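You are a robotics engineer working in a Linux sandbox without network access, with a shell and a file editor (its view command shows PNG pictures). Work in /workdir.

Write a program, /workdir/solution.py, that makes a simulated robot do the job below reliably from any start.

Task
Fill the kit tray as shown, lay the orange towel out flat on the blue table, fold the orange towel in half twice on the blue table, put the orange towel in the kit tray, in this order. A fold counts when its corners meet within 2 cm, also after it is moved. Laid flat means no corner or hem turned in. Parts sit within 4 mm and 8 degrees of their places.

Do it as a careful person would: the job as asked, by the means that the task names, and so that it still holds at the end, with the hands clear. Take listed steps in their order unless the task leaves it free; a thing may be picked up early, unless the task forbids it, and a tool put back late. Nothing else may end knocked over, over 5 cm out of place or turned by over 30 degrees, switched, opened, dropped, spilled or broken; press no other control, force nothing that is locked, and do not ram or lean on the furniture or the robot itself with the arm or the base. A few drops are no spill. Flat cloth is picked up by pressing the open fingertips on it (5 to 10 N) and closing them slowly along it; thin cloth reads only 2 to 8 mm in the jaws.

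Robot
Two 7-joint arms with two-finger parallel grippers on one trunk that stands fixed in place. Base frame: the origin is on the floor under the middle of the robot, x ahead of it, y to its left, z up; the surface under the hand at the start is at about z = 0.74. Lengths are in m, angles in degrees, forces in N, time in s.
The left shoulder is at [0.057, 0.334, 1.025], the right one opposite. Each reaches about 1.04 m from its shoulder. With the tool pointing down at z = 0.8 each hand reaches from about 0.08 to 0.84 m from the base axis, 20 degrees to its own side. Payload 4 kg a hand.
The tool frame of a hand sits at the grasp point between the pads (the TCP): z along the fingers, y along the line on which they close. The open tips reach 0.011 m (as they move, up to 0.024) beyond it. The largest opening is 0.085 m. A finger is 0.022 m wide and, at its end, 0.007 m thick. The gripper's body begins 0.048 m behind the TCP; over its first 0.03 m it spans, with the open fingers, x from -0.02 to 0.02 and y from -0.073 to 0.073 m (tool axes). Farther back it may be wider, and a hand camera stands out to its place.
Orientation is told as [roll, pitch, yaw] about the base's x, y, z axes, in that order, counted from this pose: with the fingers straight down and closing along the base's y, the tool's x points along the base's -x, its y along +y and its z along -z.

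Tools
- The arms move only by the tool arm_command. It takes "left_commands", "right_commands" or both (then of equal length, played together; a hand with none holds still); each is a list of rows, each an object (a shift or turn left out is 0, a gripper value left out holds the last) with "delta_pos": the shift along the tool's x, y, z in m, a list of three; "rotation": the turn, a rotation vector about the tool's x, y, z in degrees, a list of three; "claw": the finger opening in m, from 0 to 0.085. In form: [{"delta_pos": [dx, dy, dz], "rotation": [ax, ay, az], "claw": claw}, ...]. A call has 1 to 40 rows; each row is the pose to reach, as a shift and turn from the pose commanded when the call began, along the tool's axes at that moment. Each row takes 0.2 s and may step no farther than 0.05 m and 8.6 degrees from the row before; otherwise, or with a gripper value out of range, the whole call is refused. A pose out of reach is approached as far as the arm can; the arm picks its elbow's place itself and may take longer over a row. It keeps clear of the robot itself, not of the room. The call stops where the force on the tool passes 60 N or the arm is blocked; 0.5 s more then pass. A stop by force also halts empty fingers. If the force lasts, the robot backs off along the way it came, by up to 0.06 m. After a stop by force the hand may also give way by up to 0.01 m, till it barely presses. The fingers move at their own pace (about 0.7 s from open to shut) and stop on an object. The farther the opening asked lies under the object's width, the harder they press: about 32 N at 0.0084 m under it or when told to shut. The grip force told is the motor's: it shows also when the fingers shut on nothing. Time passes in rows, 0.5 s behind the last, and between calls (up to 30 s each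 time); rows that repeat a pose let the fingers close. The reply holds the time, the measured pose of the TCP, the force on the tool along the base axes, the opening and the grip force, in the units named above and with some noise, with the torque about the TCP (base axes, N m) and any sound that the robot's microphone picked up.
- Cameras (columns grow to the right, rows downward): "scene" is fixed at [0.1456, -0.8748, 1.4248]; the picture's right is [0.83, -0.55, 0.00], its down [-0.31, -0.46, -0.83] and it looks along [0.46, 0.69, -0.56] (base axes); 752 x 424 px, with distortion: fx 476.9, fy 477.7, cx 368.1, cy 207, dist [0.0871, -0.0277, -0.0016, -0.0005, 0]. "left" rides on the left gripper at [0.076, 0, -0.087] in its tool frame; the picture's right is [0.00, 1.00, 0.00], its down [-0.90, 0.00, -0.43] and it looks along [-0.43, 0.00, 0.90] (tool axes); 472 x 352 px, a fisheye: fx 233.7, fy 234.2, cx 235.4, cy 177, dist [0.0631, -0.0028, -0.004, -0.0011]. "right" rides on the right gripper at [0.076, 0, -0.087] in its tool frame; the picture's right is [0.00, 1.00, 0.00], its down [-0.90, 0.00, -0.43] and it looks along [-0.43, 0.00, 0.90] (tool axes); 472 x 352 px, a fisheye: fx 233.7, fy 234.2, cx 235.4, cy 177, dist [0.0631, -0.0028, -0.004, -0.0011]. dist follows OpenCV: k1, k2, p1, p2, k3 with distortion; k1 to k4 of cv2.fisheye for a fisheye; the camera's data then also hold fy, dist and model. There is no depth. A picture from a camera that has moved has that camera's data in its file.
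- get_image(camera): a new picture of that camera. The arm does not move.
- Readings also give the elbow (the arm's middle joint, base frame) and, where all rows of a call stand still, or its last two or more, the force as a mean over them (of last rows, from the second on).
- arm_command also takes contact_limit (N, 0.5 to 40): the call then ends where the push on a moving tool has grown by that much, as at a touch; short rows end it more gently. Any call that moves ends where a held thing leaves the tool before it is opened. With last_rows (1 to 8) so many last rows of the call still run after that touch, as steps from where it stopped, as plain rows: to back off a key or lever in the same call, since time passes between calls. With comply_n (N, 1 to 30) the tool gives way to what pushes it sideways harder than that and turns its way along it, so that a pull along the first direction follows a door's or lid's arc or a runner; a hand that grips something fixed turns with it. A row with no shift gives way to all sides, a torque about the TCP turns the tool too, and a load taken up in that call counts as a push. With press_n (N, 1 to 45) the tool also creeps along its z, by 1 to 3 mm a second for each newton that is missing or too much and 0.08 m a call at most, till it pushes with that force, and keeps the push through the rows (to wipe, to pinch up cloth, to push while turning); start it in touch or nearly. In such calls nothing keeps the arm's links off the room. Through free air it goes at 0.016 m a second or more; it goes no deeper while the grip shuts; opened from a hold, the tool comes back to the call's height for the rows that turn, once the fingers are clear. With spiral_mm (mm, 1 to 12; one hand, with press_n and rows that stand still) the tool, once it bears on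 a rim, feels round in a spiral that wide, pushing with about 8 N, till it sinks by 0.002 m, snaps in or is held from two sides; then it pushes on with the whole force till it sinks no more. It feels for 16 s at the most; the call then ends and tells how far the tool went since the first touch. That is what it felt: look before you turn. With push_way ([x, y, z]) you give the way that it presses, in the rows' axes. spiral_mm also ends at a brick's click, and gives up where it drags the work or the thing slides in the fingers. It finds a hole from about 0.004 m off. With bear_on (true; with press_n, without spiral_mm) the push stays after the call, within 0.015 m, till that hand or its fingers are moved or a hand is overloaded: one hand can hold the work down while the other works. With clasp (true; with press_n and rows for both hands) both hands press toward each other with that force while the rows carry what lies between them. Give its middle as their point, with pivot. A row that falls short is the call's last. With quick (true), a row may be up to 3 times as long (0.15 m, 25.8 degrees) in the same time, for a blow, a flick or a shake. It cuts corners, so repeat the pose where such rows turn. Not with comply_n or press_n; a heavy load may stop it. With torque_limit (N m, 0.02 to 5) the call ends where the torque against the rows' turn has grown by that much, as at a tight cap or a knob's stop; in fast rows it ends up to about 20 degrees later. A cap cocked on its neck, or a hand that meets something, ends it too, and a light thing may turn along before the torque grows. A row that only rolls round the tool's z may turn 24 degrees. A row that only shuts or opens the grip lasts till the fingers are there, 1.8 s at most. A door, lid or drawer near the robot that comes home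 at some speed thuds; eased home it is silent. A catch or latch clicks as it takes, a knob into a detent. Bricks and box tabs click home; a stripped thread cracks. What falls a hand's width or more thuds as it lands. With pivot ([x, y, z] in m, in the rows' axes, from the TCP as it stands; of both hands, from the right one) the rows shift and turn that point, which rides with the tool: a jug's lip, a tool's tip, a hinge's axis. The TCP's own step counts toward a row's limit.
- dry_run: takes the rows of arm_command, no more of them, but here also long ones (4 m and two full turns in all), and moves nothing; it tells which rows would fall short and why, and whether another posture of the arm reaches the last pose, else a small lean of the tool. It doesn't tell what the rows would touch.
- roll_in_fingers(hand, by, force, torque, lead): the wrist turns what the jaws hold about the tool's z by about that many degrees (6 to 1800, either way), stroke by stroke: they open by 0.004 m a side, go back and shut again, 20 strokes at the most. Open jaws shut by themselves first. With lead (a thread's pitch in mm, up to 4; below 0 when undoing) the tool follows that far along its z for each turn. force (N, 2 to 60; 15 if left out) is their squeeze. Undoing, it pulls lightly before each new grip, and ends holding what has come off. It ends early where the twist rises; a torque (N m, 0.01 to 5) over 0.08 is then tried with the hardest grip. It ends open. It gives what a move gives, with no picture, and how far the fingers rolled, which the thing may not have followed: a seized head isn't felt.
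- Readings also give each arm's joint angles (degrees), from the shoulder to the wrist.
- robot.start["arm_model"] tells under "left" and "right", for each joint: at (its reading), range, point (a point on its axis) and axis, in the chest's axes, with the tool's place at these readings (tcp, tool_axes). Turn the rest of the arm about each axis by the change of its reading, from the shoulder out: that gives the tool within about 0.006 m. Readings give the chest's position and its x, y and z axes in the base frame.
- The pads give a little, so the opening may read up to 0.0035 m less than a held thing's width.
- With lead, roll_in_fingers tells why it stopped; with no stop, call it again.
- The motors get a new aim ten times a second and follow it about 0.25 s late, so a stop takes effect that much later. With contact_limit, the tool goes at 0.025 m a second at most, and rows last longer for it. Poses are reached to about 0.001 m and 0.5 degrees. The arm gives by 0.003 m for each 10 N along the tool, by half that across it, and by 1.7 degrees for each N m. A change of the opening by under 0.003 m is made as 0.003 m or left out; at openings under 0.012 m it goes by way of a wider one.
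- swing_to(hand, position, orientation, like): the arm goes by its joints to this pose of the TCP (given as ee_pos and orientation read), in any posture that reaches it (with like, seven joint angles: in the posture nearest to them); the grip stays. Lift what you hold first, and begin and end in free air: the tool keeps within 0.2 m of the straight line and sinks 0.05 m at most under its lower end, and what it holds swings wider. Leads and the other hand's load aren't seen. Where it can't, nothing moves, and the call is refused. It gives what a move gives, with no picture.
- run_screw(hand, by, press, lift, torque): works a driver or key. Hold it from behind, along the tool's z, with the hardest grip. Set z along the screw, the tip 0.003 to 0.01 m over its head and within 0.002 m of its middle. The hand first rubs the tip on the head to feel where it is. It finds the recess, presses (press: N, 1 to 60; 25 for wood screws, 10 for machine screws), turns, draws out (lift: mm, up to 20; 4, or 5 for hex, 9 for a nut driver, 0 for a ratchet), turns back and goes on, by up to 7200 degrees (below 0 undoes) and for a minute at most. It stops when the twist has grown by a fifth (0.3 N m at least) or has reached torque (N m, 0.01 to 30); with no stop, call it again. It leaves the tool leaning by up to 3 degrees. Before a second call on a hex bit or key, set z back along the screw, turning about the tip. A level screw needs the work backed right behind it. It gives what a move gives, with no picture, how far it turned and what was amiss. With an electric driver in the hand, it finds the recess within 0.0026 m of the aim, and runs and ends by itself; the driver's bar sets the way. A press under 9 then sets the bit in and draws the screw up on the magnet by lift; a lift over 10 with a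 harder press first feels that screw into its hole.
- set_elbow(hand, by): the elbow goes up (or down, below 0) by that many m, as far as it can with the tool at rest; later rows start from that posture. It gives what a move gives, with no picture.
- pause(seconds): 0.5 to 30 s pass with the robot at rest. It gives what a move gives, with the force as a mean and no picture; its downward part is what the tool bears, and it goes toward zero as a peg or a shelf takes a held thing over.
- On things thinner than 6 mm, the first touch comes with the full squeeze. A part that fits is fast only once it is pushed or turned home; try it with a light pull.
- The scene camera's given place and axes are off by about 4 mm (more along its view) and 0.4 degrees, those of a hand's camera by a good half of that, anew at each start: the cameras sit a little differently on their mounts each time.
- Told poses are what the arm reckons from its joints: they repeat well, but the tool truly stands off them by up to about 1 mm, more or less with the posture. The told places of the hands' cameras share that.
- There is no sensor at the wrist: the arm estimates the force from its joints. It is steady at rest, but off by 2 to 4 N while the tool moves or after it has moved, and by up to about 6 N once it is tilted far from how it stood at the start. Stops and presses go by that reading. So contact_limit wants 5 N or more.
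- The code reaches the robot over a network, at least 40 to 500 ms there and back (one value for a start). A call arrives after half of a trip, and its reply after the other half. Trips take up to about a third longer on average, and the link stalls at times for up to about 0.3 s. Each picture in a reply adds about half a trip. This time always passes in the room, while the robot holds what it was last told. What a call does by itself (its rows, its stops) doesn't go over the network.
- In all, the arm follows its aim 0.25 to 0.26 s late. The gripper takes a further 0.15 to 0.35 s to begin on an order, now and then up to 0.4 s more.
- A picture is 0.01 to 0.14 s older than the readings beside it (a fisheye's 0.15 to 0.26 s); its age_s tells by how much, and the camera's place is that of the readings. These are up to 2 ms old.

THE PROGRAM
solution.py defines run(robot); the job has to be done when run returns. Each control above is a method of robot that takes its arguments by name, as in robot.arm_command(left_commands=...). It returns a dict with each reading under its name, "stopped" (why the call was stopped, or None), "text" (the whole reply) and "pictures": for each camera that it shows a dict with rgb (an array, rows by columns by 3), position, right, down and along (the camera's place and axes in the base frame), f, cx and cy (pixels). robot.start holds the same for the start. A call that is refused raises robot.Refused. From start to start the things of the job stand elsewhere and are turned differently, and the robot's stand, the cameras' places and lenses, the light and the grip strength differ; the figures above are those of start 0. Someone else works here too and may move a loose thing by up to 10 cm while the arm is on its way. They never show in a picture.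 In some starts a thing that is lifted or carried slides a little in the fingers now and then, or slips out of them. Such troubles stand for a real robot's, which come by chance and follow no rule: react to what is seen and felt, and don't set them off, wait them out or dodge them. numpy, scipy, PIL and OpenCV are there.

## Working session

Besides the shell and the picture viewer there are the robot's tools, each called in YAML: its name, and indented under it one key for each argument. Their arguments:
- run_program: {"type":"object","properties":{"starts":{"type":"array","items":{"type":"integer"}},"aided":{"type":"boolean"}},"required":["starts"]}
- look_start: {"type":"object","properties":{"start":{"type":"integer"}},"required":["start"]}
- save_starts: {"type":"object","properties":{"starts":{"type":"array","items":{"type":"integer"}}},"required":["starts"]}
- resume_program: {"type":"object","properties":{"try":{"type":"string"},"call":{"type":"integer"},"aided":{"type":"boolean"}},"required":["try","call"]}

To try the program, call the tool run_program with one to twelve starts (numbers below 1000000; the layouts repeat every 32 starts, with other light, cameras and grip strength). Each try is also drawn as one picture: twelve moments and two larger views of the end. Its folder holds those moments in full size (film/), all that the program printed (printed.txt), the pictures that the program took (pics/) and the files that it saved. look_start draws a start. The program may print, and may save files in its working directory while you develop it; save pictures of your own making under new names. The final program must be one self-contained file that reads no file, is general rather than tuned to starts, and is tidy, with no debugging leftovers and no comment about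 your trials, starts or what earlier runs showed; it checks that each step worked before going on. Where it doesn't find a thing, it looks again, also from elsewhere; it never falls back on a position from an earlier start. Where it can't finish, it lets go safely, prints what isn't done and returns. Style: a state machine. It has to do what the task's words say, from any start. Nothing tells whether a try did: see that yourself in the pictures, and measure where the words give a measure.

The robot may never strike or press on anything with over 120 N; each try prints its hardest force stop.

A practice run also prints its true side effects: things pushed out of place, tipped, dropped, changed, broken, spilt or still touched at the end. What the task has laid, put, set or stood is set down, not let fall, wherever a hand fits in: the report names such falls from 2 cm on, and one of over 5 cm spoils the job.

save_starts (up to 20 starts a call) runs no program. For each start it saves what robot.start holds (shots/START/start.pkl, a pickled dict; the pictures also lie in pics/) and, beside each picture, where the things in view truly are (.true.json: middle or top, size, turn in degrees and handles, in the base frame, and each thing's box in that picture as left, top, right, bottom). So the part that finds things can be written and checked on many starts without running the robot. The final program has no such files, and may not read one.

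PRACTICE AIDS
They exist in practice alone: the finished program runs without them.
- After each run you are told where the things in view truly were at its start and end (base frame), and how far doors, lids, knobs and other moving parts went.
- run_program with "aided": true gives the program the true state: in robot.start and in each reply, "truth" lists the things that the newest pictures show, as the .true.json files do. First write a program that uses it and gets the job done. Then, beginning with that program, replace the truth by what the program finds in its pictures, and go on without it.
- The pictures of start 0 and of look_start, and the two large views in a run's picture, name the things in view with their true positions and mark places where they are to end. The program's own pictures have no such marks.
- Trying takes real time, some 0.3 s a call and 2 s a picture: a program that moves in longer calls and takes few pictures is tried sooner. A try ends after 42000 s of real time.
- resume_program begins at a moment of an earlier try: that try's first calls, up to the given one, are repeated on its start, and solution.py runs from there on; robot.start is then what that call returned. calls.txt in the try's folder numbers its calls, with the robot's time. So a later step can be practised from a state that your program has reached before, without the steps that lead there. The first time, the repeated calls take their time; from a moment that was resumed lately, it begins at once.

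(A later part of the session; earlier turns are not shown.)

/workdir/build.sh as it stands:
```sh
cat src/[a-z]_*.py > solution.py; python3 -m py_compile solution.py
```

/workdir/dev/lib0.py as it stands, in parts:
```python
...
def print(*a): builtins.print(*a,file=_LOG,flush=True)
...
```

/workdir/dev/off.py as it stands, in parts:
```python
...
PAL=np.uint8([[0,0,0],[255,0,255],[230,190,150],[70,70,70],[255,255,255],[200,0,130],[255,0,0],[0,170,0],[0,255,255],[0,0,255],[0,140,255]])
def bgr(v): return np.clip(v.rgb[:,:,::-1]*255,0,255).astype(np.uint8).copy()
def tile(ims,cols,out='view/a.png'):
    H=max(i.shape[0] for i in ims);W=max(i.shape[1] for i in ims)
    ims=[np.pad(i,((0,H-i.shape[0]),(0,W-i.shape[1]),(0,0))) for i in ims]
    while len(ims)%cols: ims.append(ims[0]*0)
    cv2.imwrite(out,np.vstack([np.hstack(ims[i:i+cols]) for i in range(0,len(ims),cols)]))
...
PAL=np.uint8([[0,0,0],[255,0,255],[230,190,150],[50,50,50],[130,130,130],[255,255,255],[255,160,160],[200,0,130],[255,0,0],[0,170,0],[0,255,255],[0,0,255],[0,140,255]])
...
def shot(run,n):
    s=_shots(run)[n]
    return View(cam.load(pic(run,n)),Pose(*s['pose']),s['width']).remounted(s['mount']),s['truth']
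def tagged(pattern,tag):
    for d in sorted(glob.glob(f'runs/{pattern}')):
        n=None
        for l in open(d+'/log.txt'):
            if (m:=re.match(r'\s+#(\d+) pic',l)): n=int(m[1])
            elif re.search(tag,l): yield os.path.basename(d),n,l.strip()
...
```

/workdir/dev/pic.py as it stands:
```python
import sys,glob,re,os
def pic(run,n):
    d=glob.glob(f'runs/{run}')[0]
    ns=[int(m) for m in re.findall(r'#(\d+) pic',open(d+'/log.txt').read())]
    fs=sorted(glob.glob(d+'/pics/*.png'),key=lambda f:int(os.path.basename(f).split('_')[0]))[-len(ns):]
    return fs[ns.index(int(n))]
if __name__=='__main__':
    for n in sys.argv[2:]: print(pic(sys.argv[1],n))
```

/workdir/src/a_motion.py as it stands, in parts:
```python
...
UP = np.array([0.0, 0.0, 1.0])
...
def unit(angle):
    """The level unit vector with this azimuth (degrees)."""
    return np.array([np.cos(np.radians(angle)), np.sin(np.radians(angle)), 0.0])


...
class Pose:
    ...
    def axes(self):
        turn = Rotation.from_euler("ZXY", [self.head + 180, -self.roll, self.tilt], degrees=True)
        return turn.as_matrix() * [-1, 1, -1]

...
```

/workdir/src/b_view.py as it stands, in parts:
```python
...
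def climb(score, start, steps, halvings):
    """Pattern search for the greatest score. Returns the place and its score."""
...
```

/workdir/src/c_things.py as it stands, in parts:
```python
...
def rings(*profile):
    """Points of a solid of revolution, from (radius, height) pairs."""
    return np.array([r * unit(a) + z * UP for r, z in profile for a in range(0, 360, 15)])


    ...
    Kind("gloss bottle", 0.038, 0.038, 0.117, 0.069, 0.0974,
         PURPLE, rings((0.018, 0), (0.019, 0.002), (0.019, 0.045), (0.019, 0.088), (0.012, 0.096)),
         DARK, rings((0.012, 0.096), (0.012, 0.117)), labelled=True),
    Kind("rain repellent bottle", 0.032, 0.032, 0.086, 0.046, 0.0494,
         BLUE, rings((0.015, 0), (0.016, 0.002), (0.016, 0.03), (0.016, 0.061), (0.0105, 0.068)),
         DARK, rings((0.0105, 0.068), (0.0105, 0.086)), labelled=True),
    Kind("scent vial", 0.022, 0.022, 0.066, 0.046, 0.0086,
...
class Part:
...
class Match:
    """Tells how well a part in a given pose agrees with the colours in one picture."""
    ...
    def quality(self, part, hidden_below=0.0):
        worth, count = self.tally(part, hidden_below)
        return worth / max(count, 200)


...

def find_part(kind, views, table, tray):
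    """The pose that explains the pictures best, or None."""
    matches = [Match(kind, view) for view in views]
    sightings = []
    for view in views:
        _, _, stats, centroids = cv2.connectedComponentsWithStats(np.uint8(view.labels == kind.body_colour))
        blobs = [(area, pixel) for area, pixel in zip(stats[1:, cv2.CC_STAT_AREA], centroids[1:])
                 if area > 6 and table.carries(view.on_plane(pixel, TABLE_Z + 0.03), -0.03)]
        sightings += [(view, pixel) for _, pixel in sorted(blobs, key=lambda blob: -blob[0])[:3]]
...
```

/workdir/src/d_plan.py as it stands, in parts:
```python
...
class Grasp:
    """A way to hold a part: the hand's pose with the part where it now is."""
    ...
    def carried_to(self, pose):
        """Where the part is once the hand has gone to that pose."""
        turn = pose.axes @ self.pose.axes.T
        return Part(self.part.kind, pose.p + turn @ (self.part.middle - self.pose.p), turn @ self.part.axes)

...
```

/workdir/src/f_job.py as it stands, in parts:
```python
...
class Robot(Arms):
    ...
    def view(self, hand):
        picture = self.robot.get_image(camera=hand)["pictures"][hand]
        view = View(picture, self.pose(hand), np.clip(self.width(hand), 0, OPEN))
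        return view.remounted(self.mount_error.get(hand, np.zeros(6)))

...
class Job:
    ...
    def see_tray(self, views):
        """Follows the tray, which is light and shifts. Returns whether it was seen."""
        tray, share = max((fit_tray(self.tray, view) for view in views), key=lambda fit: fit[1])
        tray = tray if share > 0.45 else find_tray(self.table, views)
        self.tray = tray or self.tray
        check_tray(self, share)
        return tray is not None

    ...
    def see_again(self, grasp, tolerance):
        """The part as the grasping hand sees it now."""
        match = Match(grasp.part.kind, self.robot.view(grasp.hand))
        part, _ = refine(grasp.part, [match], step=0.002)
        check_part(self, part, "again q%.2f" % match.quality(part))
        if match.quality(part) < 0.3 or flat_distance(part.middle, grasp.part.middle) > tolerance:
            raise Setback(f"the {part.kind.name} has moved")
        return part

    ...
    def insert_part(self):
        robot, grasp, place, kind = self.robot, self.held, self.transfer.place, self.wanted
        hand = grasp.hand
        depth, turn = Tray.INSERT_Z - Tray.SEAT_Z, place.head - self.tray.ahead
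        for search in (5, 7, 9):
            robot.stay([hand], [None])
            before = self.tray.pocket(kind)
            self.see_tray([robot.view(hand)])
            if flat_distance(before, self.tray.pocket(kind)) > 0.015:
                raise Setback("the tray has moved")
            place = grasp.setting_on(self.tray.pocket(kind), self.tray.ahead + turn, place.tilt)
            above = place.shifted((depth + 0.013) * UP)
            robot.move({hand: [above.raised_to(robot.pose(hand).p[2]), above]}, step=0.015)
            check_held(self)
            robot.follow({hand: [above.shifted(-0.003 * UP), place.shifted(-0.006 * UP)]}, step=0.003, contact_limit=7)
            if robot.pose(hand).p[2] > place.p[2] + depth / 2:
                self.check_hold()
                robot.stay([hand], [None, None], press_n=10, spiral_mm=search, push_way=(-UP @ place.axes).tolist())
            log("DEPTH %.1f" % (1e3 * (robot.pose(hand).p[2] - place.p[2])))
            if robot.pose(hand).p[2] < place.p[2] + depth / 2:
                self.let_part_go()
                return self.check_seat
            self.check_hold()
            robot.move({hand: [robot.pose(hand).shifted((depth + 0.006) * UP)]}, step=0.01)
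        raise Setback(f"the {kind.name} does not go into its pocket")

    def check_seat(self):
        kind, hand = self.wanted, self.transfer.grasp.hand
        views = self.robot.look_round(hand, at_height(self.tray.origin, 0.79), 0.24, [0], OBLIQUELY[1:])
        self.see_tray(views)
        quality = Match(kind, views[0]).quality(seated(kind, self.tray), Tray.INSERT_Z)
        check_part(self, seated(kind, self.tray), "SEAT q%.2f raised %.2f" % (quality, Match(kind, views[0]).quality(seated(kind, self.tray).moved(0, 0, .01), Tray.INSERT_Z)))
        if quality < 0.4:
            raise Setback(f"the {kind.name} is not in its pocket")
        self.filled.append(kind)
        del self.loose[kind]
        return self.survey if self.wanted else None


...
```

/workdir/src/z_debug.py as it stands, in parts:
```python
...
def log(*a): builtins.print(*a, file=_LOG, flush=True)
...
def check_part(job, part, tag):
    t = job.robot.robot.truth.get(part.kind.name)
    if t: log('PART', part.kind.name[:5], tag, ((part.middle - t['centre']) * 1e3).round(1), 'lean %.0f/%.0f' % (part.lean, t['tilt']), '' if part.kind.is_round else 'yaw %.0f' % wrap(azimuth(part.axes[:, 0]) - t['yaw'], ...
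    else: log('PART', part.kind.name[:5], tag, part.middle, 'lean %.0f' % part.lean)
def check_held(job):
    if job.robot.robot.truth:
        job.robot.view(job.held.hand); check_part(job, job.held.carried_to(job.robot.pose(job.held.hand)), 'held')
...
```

View /workdir/view/a.png

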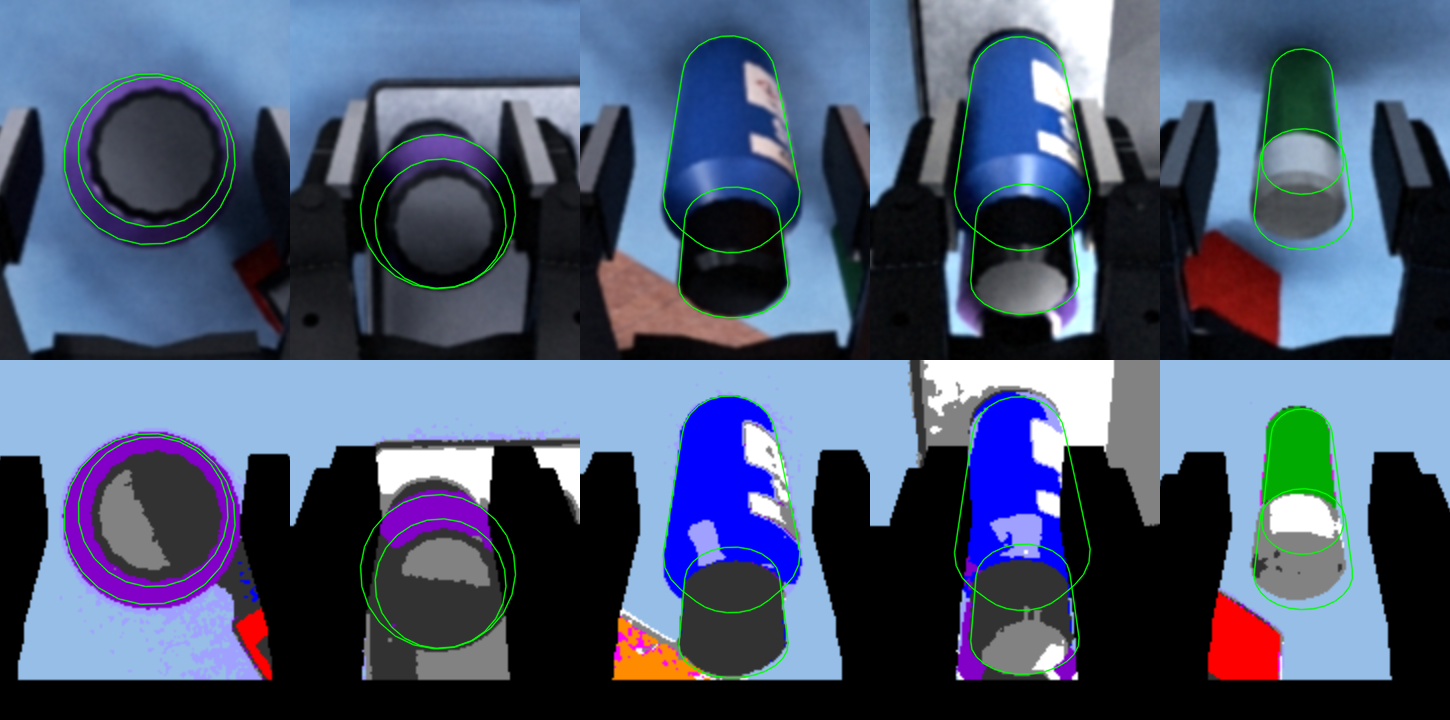

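```bash
cd /workdir && python3 - <<'E'
p='src/c_things.py';s=open(p).read()
s=s.replace("(0.019, 0.088), (0.012, 0.096))","(0.019, 0.088), (0.0103, 0.098))").replace("rings((0.012, 0.096), (0.012, 0.117))","rings((0.0103, 0.098), (0.0103, 0.117))")
s=s.replace("(0.016, 0.061), (0.0105, 0.068))","(0.016, 0.061), (0.0098, 0.070))").replace("rings((0.0105, 0.068), (0.0105, 0.086))","rings((0.0098, 0.070), (0.0098, 0.086))")
s=s.replace('''def find_part(''','''def follow_slide(part, match):
    """The part after it may have slid and swung between the pads of the hand that took the picture."""
    pose = match.view.pose

    def slid(ahead, up, swing):
        turn = cv2.Rodrigues(pose.axes[:, 1] * np.radians(swing))[0]
        return Part(part.kind, pose.p + turn @ (part.middle - pose.p) + ahead * unit(pose.head) + up * UP,
                    turn @ part.axes)

    def score(slide):
        return match.score(slid(*slide)) * (1 - 0.004 * abs(slide[2]))

    fits = [climb(score, [0, -drop, 0], [0.003, 0.003, 4], 5) for drop in (0, 0.008, 0.016)]
    return slid(*max(fits, key=lambda fit: fit[1])[0])


def find_part(''')
open(p,'w').write(s)
p='src/f_job.py';s=open(p).read()
s=s.replace("match.quality(part) < 0.3 or","match.quality(part) < 0.15 or").replace("if quality < 0.4:","if quality < 0.1:")
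s=s.replace("""            self.see_tray([robot.view(hand)])
""","""            view = robot.view(hand)
            self.see_tray([view])
            check_part(self, grasp.carried_to(view.pose), "held")
            grasp = self.held = Grasp(hand, view.pose, follow_slide(grasp.carried_to(view.pose), Match(kind, view)))
            check_part(self, grasp.part, "slid")
""").replace("            check_held(self)\n","")
open(p,'w').write(s)
E
sh build.sh
```

```text
(no output)
```

run_program:
  starts: [0,20,12,18,28,6]
  aided: true

```text
start 0: the program ran to its end; ended at 995 s after 500 calls; force stops 0; side effects: kit block is still touched; picture: runs/022_start0/film.png
truly, at the start (base frame, m): gloss bottle middle [0.771, 0.319, 0.798], turned 16.0 degrees; rain repellent bottle middle [0.522, 0.451, 0.783], turned 104.0 degrees; scent vial middle [0.456, -0.041, 0.773], turned 102.0 degrees; wax pot middle [0.582, 0.357, 0.764], turned 113.0 degrees; applicator block middle [0.687, 0.208, 0.766], turned -104.0 degrees; orange towel middle [0.661, 0.061, 0.76], its own corners [[0.711, 0.133, 0.743], [0.746, -0.009, 0.748], [0.653, -0.071, 0.743], [0.568, 0.214, 0.743]], 36% lying open; blue table top [0.744, -0.11, 0.74], turned -90.0 degrees; kit tray top [0.545, -0.445, 0.744], turned -90.0 degrees
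truly, at the end (base frame, m): gloss bottle middle [0.694, -0.351, 0.806], turned -64.0 degrees; rain repellent bottle middle [0.695, -0.398, 0.791], turned -86.0 degrees; scent vial middle [0.695, -0.44, 0.781], turned -17.0 degrees; wax pot middle [0.694, -0.491, 0.772], turned -22.0 degrees; applicator block middle [0.445, 0.001, 0.766], turned -161.0 degrees; orange towel middle [0.661, 0.061, 0.76], its own corners [[0.711, 0.133, 0.743], [0.746, -0.009, 0.748], [0.653, -0.071, 0.743], [0.568, 0.214, 0.743]], 36% lying open; blue table top [0.744, -0.11, 0.74], turned -90.0 degrees; kit tray top [0.538, -0.448, 0.744], turned -90.0 degrees; folded t-shirt middle [0.615, 0.878, 0.769], turned -89.0 degrees; folded t-shirt middle [0.611, 0.868, 0.749], turned -91.0 degrees

start 20: the program ran to its end; ended at 903 s after 479 calls; force stops 0; side effects: kit block is still touched; picture: runs/022_start20/film.png
truly, at the start (base frame, m): gloss bottle middle [0.525, 0.296, 0.798], turned 134.0 degrees; rain repellent bottle middle [0.483, 0.167, 0.783], turned -44.0 degrees; scent vial middle [0.743, 0.309, 0.773], turned 57.0 degrees; wax pot middle [0.52, 0.467, 0.764], turned 48.0 degrees; applicator block middle [0.644, 0.341, 0.766], turned 132.0 degrees; orange towel middle [0.712, 0.057, 0.759], its own corners [[0.752, 0.111, 0.743], [0.792, -0.021, 0.744], [0.706, -0.078, 0.754], [0.628, 0.207, 0.743]], 35% lying open; blue table top [0.794, -0.11, 0.74], turned -90.0 degrees; kit tray top [0.595, -0.445, 0.744], turned -90.0 degrees
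truly, at the end (base frame, m): gloss bottle middle [0.728, -0.367, 0.806], turned 80.0 degrees; rain repellent bottle middle [0.728, -0.414, 0.791], turned -178.0 degrees; scent vial middle [0.729, -0.456, 0.781], turned -100.0 degrees; wax pot middle [0.729, -0.507, 0.772], turned -93.0 degrees; applicator block middle [0.644, 0.349, 0.766], turned 132.0 degrees; orange towel middle [0.712, 0.057, 0.759], its own corners [[0.752, 0.111, 0.743], [0.792, -0.021, 0.744], [0.706, -0.078, 0.754], [0.628, 0.207, 0.743]], 35% lying open; blue table top [0.794, -0.11, 0.74], turned -90.0 degrees; kit tray top [0.572, -0.465, 0.744], turned -89.0 degrees; wheel nut middle [0.54, -1.05, 0.755], turned -90.0 degrees

start 12: the program ran to its end; ended at 986 s after 458 calls; force stops 0; side effects: none; picture: runs/022_start12/film.png
truly, at the start (base frame, m): gloss bottle middle [0.583, 0.283, 0.798], turned 81.0 degrees; rain repellent bottle middle [0.732, 0.223, 0.783], turned 79.0 degrees; scent vial middle [0.554, 0.095, 0.773], turned -8.0 degrees; wax pot middle [0.506, 0.17, 0.764], turned 90.0 degrees; applicator block middle [0.761, 0.288, 0.766], turned 90.0 degrees; orange towel middle [0.767, 0.047, 0.76], its own corners [[0.814, 0.124, 0.744], [0.853, -0.023, 0.745], [0.767, -0.088, 0.758], [0.677, 0.193, 0.743]], 35% lying open; blue table top [0.844, -0.11, 0.74], turned -90.0 degrees; kit tray top [0.645, -0.445, 0.744], turned -90.0 degrees; kit tray middle [0.68, -0.445, 0.756], turned -90.0 degrees
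truly, at the end (base frame, m): gloss bottle middle [0.76, -0.277, 0.806], turned 50.0 degrees; rain repellent bottle middle [0.763, -0.325, 0.791], turned -64.0 degrees; scent vial middle [0.766, -0.365, 0.781], turned -107.0 degrees; wax pot middle [0.774, -0.413, 0.785], turned 131.0 degrees; applicator block middle [0.761, 0.288, 0.766], turned 90.0 degrees; orange towel middle [0.767, 0.047, 0.76], its own corners [[0.814, 0.124, 0.744], [0.853, -0.023, 0.745], [0.767, -0.088, 0.758], [0.677, 0.193, 0.743]], 35% lying open; blue table top [0.844, -0.11, 0.74], turned -90.0 degrees; kit tray top [0.61, -0.384, 0.744], turned -86.0 degrees; kit tray middle [0.645, -0.382, 0.756], turned -86.0 degrees; leaflet middle [1.054, -0.472, 0.873], turned -72.0 degrees; folded t-shirt middle [0.715, 0.878, 0.769], turned -89.0 degrees; folded t-shirt middle [0.711, 0.868, 0.749], turned -91.0 degrees

start 18: the program ran to its end; ended at 962 s after 411 calls; force stops 0; side effects: none; picture: runs/022_start18/film.png
truly, at the start (base frame, m): gloss bottle middle [0.488, 0.161, 0.798], turned 3.0 degrees; rain repellent bottle middle [0.457, 0.005, 0.783], turned 8.0 degrees; scent vial middle [0.707, 0.235, 0.773], turned 18.0 degrees; wax pot middle [0.713, 0.159, 0.764], turned 24.0 degrees; applicator block middle [0.434, 0.297, 0.766], turned 177.0 degrees; orange towel middle [0.607, -0.036, 0.76], its own corners [[0.657, 0.05, 0.745], [0.707, -0.083, 0.745], [0.635, -0.171, 0.758], [0.482, 0.088, 0.743]], 36% lying open; blue table top [0.744, -0.21, 0.74], turned -90.0 degrees; kit tray top [0.545, -0.545, 0.744], turned -90.0 degrees; kit tray middle [0.58, -0.545, 0.756], turned -90.0 degrees
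truly, at the end (base frame, m): gloss bottle middle [0.728, -0.458, 0.806], turned -65.0 degrees; rain repellent bottle middle [0.721, -0.506, 0.791], turned -91.0 degrees; scent vial middle [0.715, -0.547, 0.781], turned -148.0 degrees; wax pot middle [0.709, -0.597, 0.772], turned -98.0 degrees; applicator block middle [0.434, 0.297, 0.766], turned 177.0 degrees; orange towel middle [0.607, -0.036, 0.76], its own corners [[0.657, 0.05, 0.745], [0.707, -0.083, 0.745], [0.635, -0.171, 0.758], [0.481, 0.088, 0.743]], 35% lying open; blue table top [0.744, -0.21, 0.74], turned -90.0 degrees; kit tray top [0.559, -0.531, 0.744], turned -98.0 degrees; kit tray middle [0.594, -0.536, 0.756], turned -98.0 degrees; leaflet middle [0.925, -0.591, 0.873], turned -73.0 degrees; folded t-shirt middle [0.615, 0.778, 0.769], turned -89.0 degrees; folded t-shirt middle [0.611, 0.768, 0.749], turned -91.0 degrees

start 28: the program ran to its end; ended at 901 s after 486 calls; force stops 0; side effects: kit block is still touched; picture: runs/022_start28/film.png
truly, at the start (base frame, m): gloss bottle middle [0.461, 0.426, 0.798], turned 125.0 degrees; rain repellent bottle middle [0.447, 0.243, 0.783], turned -98.0 degrees; scent vial middle [0.53, 0.344, 0.773], turned 124.0 degrees; wax pot middle [0.439, 0.157, 0.764], turned -13.0 degrees; applicator block middle [0.824, 0.368, 0.766], turned 116.0 degrees; orange towel middle [0.633, 0.089, 0.76], its own corners [[0.681, 0.133, 0.743], [0.698, -0.002, 0.748], [0.614, -0.042, 0.757], [0.573, 0.249, 0.743]], 34% lying open; blue table top [0.744, -0.11, 0.74], turned -90.0 degrees; kit tray top [0.545, -0.445, 0.744], turned -90.0 degrees
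truly, at the end (base frame, m): gloss bottle middle [0.709, -0.379, 0.806], turned 64.0 degrees; rain repellent bottle middle [0.706, -0.427, 0.791], turned 115.0 degrees; scent vial middle [0.702, -0.469, 0.781], turned 123.0 degrees; wax pot middle [0.698, -0.519, 0.772], turned -121.0 degrees; applicator block middle [0.83, 0.365, 0.766], turned 114.0 degrees; orange towel middle [0.633, 0.089, 0.76], its own corners [[0.681, 0.133, 0.743], [0.698, -0.002, 0.748], [0.614, -0.042, 0.757], [0.573, 0.249, 0.743]], 34% lying open; blue table top [0.744, -0.11, 0.74], turned -90.0 degrees; kit tray top [0.546, -0.465, 0.744], turned -94.0 degrees; kit carton middle [0.98, 0.01, 0.8], turned -73.0 degrees; wheel nut middle [0.49, -1.05, 0.755], turned -90.0 degrees; wheel nut middle [0.585, -1.04, 0.755], turned -90.0 degrees

start 6: the program ran to its end; ended at 853 s after 408 calls; force stops 0; side effects: kit wax is still touched; picture: runs/022_start6/film.png
truly, at the start (base frame, m): gloss bottle middle [0.622, 0.216, 0.798], turned -87.0 degrees; rain repellent bottle middle [0.456, 0.188, 0.783], turned 14.0 degrees; scent vial middle [0.698, 0.316, 0.773], turned -123.0 degrees; wax pot middle [0.479, 0.0, 0.764], turned -100.0 degrees; applicator block middle [0.493, 0.34, 0.766], turned -6.0 degrees; orange towel middle [0.682, -0.016, 0.759], its own corners [[0.718, 0.059, 0.743], [0.77, -0.082, 0.743], [0.681, -0.147, 0.743], [0.583, 0.133, 0.743]], 36% lying open; blue table top [0.794, -0.16, 0.74], turned -90.0 degrees; kit tray top [0.595, -0.495, 0.744], turned -90.0 degrees
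truly, at the end (base frame, m): gloss bottle middle [0.75, -0.416, 0.806], turned -136.0 degrees; rain repellent bottle middle [0.746, -0.463, 0.791], turned -141.0 degrees; scent vial middle [0.741, -0.505, 0.781], turned 67.0 degrees; wax pot middle [0.736, -0.556, 0.772], turned 160.0 degrees; applicator block middle [0.493, 0.34, 0.766], turned -6.0 degrees; orange towel middle [0.682, -0.016, 0.759], its own corners [[0.718, 0.059, 0.743], [0.77, -0.082, 0.743], [0.681, -0.147, 0.743], [0.583, 0.133, 0.743]], 36% lying open; blue table top [0.794, -0.16, 0.74], turned -90.0 degrees; kit tray top [0.584, -0.495, 0.744], turned -96.0 degrees; kit tray middle [0.619, -0.499, 0.756], turned -96.0 degrees; leaflet middle [0.965, -0.527, 0.873], turned -91.0 degrees; folded t-shirt middle [0.665, 0.828, 0.769], turned -89.0 degrees; folded t-shirt middle [0.661, 0.818, 0.749], turned -91.0 degrees
```

```bash
cd /workdir && cat > dev/brief.sh <<'E'
grep -v '^   #' runs/$1/log.txt | grep -E "$2" | sed -e 's/PART //; s/  */ /g; s/lean //' | cut -c1-${3:-90} | tr '\n' '|'; echo
E
for s in 12 20 6; do echo == $s; sh dev/brief.sh 022_start$s "held|slid|DEPTH|SETBACK"; done
```

```text
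== 12
gloss held [-10.9 -0.1 13.8] 1/0 |gloss slid [-1.8 -0.1 45.6] 4/0 |DEPTH 43.2|gloss held [-0.7 -0.1 44.7] 4/0 |gloss slid [ 0.4 -0.1 47. ] 4/0 |DEPTH 44.9|gloss held [ 0.2 -0.2 46.5] 4/0 |gloss slid [-0. -0.2 46.4] 4/0 |DEPTH 44.4|SETBACK the gloss bottle does not go into its pocket|gloss held [-4.2 -0.8 -8. ] 0/1 |gloss slid [-0.5 -0.3 -4.3] 1/1 |DEPTH -4.3|rain held [0.4 0.2 0.1] 0/0 |rain slid [ 1.9 3.7 57.4] 3/0 |SETBACK a move ended early (out of reach)|rain held [0.1 0.2 0.6] 0/0 |rain slid [ 1.5 3.4 10.1] 4/0 |DEPTH 31.4|rain held [ 2.1 3.4 10.6] 4/0 |rain slid [ 4. 7.9 42.5] 3/0 |SETBACK a move ended early (out of reach)|rain held [ 0.4 -0.7 1. ] 0/0 |rain slid [0.8 0.5 3.2] 1/0 |DEPTH 2.9|scent held [-0.1 0.9 2.9] 0/0 |scent slid [ 0.7 -0. 2.5] 3/0 |DEPTH 2.1|wax p held [-1. 1.1 1.1] 0/0 |wax p slid [ 3.6 -2.3 23.9] 1/0 |DEPTH 23.5|wax p held [ 3.4 -2.5 23.4] 1/0 |wax p slid [ 8.5 -6.3 48.9] 2/0 |SETBACK a move ended early (out of reach)|wax p held [1.8 2.4 0.5] 0/0 |wax p slid [11.3 13.5 42.8] 0/0 |SETBACK a move ended early (out of reach)|SETBACK no hand gets at the wax pot|SETBACK no hand gets at the wax pot|SETBACK no hand gets at the wax pot|SETBACK no hand gets at the wax pot|SETBACK no hand gets at the wax pot|SETBACK no hand gets at the wax pot|SETBACK no hand gets at the wax pot|
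== 20
gloss held [-0.6 1. 0.3] 0/0 |gloss slid [ 3.7 1. 18.9] 0/0 |DEPTH 18.4|gloss held [ 4.3 0.9 18.5] 0/1 |gloss slid [ 5.4 0.9 22.6] 0/1 |DEPTH 22.6|gloss held [ 4.8 0.6 22.3] 0/1 |gloss slid [ 9.1 0.6 22.8] 5/1 |DEPTH 22.0|SETBACK the gloss bottle does not go into its pocket|gloss held [1.9 0.5 0.8] 1/0 |gloss slid [3. 0.5 1. ] 2/0 |DEPTH 0.4|rain held [-0.3 2.1 0.3] 0/0 |rain slid [-0.3 -0.9 4. ] 0/0 |DEPTH 4.0|scent held [-0.2 1.6 0.2] 0/0 |scent slid [-0.3 3.1 -3.2] 4/0 |DEPTH -3.8|SETBACK the wax pot has moved|wax p held [-0.5 2.4 0.2] 0/0 |wax p slid [0.9 0.1 2.5] 5/0 |DEPTH 0.4|SETBACK the fingers did not close on the applicator block|SETBACK the fingers did not close on the applicator block|SETBACK the fingers did not close on the applicator block|SETBACK the fingers did not close on the applicator block|SETBACK the fingers did not close on the applicator block|SETBACK the fingers did not close on the applicator block|SETBACK the fingers did not close on the applicator block|SETBACK the fingers did not close on the applicator block|SETBACK the fingers did not close on the applicator block|SETBACK the fingers did not close on the applicator block|
== 6
gloss held [0.2 0.8 1. ] 0/0 |gloss slid [ 3.7 0.9 12.5] 0/0 |DEPTH 11.8|gloss held [ 4. 0.1 12.1] 0/0 |gloss slid [ 3.9 0.1 13.9] 1/0 |DEPTH 13.1|gloss held [ 3.3 -0.2 12.9] 0/0 |gloss slid [ 4.4 -0.1 15.2] 0/0 |DEPTH 15.0|SETBACK the gloss bottle does not go into its pocket|gloss held [3.7 0.6 1.2] 0/1 |gloss slid [ 3.3 0.6 -1.6] 0/1 |DEPTH -1.9|SETBACK the rain repellent bottle has moved|rain held [0.6 1.5 0.8] 0/0 |rain slid [ 0.6 -1.7 4. ] 0/0 |DEPTH 4.1|scent held [0.4 0.5 0.1] 0/0 |scent slid [ 0.4 2.2 -4.1] 3/0 |DEPTH -4.6|wax p held [-0. 0. -0.2] 0/0 |wax p slid [ 1.4 -2.3 14.1] 1/0 |DEPTH 13.5|wax p held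 [ 2.1 -1.5 13.9] 1/0 |wax p slid [ 4. -4.8 27.7] 1/0 |DEPTH 27.0|wax p held [ 3.7 -4.6 27.2] 1/0 |wax p slid [ 4.3 -5.6 29.3] 1/0 |DEPTH 28.7|SETBACK the wax pot does not go into its pocket|SETBACK the fingers did not close on the wax pot|SETBACK the wax pot is not in sight|SETBACK the fingers did not close on the wax pot|SETBACK the wax pot has moved|SETBACK the wax pot is not in sight|SETBACK the fingers did not close on the wax pot|SETBACK the fingers did not close on the wax pot|SETBACK the wax pot is not in sight|SETBACK the fingers did not close on the wax pot|
```

```bash
cd /workdir && grep -m1 -B12 "did not close on the appl" runs/022_start20/log.txt | cut -c1-170;  grep -m1 -B8 "did not close on the appl" runs/022_start0/log.txt | cut -c1-170| grep -E "PART|w 0.0[0-4]"; grep -m1 -B6 "wax pot has moved" runs/022_start20/log.txt | cut -c1-170 | grep -E "PART|pic"; grep -m1 -B6 "rain repellent bottle has moved" runs/022_start6/log.txt | cut -c1-170| grep -E "PART|pic"; for s in 0 18 28; do echo == $s; sh dev/brief.sh 022_start$s "SETBACK|held" 60; done
```

```text
   #257 pic left
PART appli close [1.4 1.4 0. ] lean 0/0 yaw 2
PLAN left <0.645 0.342 0.793 h44 t0 r0> <0.500 0.002 0.793 h-67 t0 r0> 1.8191645399511167 False
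STATE pick_part
   #258 535.8 l [0.6454, 0.3428, 0.8321] [0.0, 0.2, -135.7] F [-0.6, -0.6, 2.0] w 0.05 0.0 q [16, 52, 34, 73, -30, 64, -23]  
   #259 536.6 l [0.6453, 0.3425, 0.832] [0.0, 0.2, -135.7] F [-0.7, -0.6, 1.4] w 0.05 0.0 q [16, 52, 34, 74, -30, 64, -23]  
   #260 pic left
PART appli again q0.67 [-0.1  2.6  0. ] lean 0/0 yaw 0
   #261 539.1 l [0.6442, 0.3436, 0.7921] [0.3, -0.2, -137.9] F [-0.8, -3.0, -0.3] w 0.05 0.0 q [16, 55, 34, 75, -32, 60, -19] {'contact_limit': 12} 
   #262 pic left
PART appli again q0.72 [0.2 3.2 0. ] lean 0/0 yaw 0
   #263 541.6 l [0.6446, 0.3433, 0.7934] [0.0, -0.4, -137.9] F [-1.0, -2.1, 4.9] w 0.0229 17.3 q [16, 55, 34, 75, -32, 60, -19]  
SETBACK the fingers did not close on the applicator block
PART appli again q0.80 [-0.7 -0.1  0. ] lean 0/0 yaw 1
PART appli again q0.82 [-1.6 -0.1  0. ] lean 0/0 yaw 0
   #212 435.0 l [0.6863, 0.2074, 0.7935] [0.2, -0.2, 167.0] F [-1.3, 0.7, 3.4] w 0.0228 15.3 q [29, 64, 46, 60, -43, 72, 25]  
STATE pick_part
   #210 pic right
PART wax p again q-0.25 [-14.   21.9   0. ] lean 0/0 
STATE pick_part
   #111 pic left
PART rain  again q0.35 [292.4 357.5  58.5] lean 94/0 
== 0
gloss held [1.8 0.4 0.3] 0/0 |rain held [-0. -0.1 -0. ] 0/0 |scent held [0.2 0.9 0.6] 1/0 |wax p held [-0.7 0.5 0.1] 0/0 |SETBACK the fingers did not close on the applicator block|SETBACK the fingers did not close on the applicator block|SETBACK the fingers did not close on the applicator block|SETBACK the fingers did not close on the applicator block|SETBACK the fingers did not close on the applicator block|SETBACK the fingers did not close on the applicator block|SETBACK the fingers did not close on the applicator block|SETBACK the fingers did not close on the applicator block|SETBACK the fingers did not close on the applicator block|SETBACK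 the fingers did not close on the applicator block|SETBACK the fingers did not close on the applicator block|SETBACK the fingers did not close on the applicator block|
== 18
gloss held [ 2.6 -0.1 1.1] 0/0 |rain held [0.9 0.4 0.8] 0/0 |scent held [ 0.3 2.3 -0.6] 0/0 |wax p held [0.7 0.7 0.2] 1/0 |wax p held [ 0.7 3.8 47.5] 0/0 |wax p held [ 1.7 3.4 48.2] 0/0 |SETBACK the wax pot does not go into its pocket|SETBACK the wax pot has moved|SETBACK the fingers did not close on the wax pot|SETBACK the fingers did not close on the wax pot|SETBACK the wax pot has moved|SETBACK the fingers did not close on the wax pot|SETBACK the fingers did not close on the wax pot|SETBACK the wax pot has moved|SETBACK the fingers did not close on the wax pot|SETBACK the fingers did not close on the wax pot|SETBACK the wax pot is not in sight|SETBACK the wax pot has moved|
== 28
gloss held [-2.4 0.1 0. ] 0/0 |rain held [-0.6 -1. 0.6] 0/0 |rain held [-0.7 2. 13.3] 3/0 |rain held [-0.8 5.6 21.3] 5/0 |SETBACK the rain repellent bottle does not go into its pocke|rain held [-0.6 -0.6 0. ] 0/0 |scent held [-0.7 -0.3 -0.4] 0/0 |scent held [ 0.6 9. 41.7] 0/8 |SETBACK a move ended early (out of reach)|scent held [-0.1 7.9 -8.3] 0/0 |wax p held [-1.5 0.2 0.5] 1/0 |SETBACK the fingers did not close on the applicator block|SETBACK the fingers did not close on the applicator block|SETBACK the fingers did not close on the applicator block|SETBACK the fingers did not close on the applicator block|SETBACK the fingers did not close on the applicator block|SETBACK the fingers did not close on the applicator block|SETBACK the fingers did not close on the applicator block|SETBACK the fingers did not close on the applicator block|SETBACK the fingers did not close on the applicator block|SETBACK the fingers did not close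 on the applicator block|
```

```bash
cd /workdir && grep -m1 -B45 "rain repellent bottle has moved" runs/022_start6/log.txt | cut -c1-170| grep -E "PART rain|pic|PLAN";  grep -m1 -B45 "wax pot has moved" runs/022_start20/log.txt | cut -c1-170| grep -E "PART wax|PLAN"; grep -m1 -A60 "wax pot has moved" runs/022_start20/log.txt | cut -c1-170| grep -E "PART wax|PLAN" | head -3; grep -h "survey \[" runs/022_*/log.txt | awk '{gsub(/[\[\]]/," "); n=0; for(i=1;i<=NF;i++) if($i=="survey") n=i; e=sqrt($(n+1)^2+$(n+2)^2); if(e>10) print}' | sort | uniq | head -20
cat > /tmp/t2.py <<'E'
exec(open('dev/off.py').read())
ims=[]
L=[n for r,n,l in tagged('022_start6','PART rain  (survey|close) \[ ?[0-9]{3}')]
print(L)
for n in L[:2]:
    v,T=shot('022_start6',n); ims+=[bgr(v),PAL[v.labels]]
tile(ims,4)
E
rm -f view/a.png; python3 /tmp/t2.py 2>&1 | tail -1
```

```text
   #87 pic right
   #94 pic right
   #97 pic left
   #98 pic right
   #101 pic left
PART rain  survey [159.6 323.8  25. ] lean 136/0 
   #105 pic left
   #108 pic left
PART rain  close [263.9 373.5  58.5] lean 94/0 
PLAN left <0.719 0.562 0.855 h-16 t15 r0> <0.497 0.102 0.770 h-148 t19 r0> 2.3701107766853657 False
STATE pick_part
   #111 pic left
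PART rain  again q0.35 [292.4 357.5  58.5] lean 94/0 
PART wax p survey [1.1 4.6 0. ] lean 0/0 
PART wax p close [0.4 1.2 0. ] lean 0/0 
PLAN left <0.520 0.468 0.788 h15 t0 r0> <0.500 0.002 0.788 h-37 t0 r0> 1.165424235071729 False
PART wax p again q0.56 [0.1 1.2 0. ] lean 0/0 
PART wax p again q0.61 [-0.4  1.4  0. ] lean 0/0 
PART wax p close [0.8 0.4 0. ] lean 0/0 
PLAN right <0.500 0.001 0.788 h30 t0 r0> <0.730 -0.508 0.796 h-59 t0 r0> 0.16945997647928995 True
PART wax p again q-0.25 [-14.   21.9   0. ] lean 0/0 
PART wax p survey [0.4 1.  0. ] lean 0/0 
PART wax p close [-1.3 -0.5  0. ] lean 0/0 
PLAN right <0.486 -0.067 0.788 h30 t0 r0> <0.729 -0.508 0.796 h-59 t0 r0> 0.1655480496441175 True
PART rain  survey   -7.2 -10.3   0.   lean 74/0 
PART rain  survey  -19.5 -12.2  15.   lean 71/0 
PART rain  survey  159.6 323.8  25.   lean 136/0 
PART wax p survey   98.8 151.6  -8.   lean 0/0 
PART wax p survey  -15.7  19.5  12.   lean 90/41 
PART wax p survey  -59.8  30.3  -8.   lean 0/0 
PART wax p survey  -70.5  53.1   9.   lean 0/40 
PART wax p survey  -79.2  48.1   9.   lean 0/40 
PART wax p survey  -80.8  43.9  22.   lean 0/0 
PART wax p survey  -90.2  36.   22.   lean 0/0 
PART wax p survey  100.3 151.3  -8.   lean 0/0 
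PART wax p survey  107.8 138.8  -8.   lean 0/0 
[101, 108]
```

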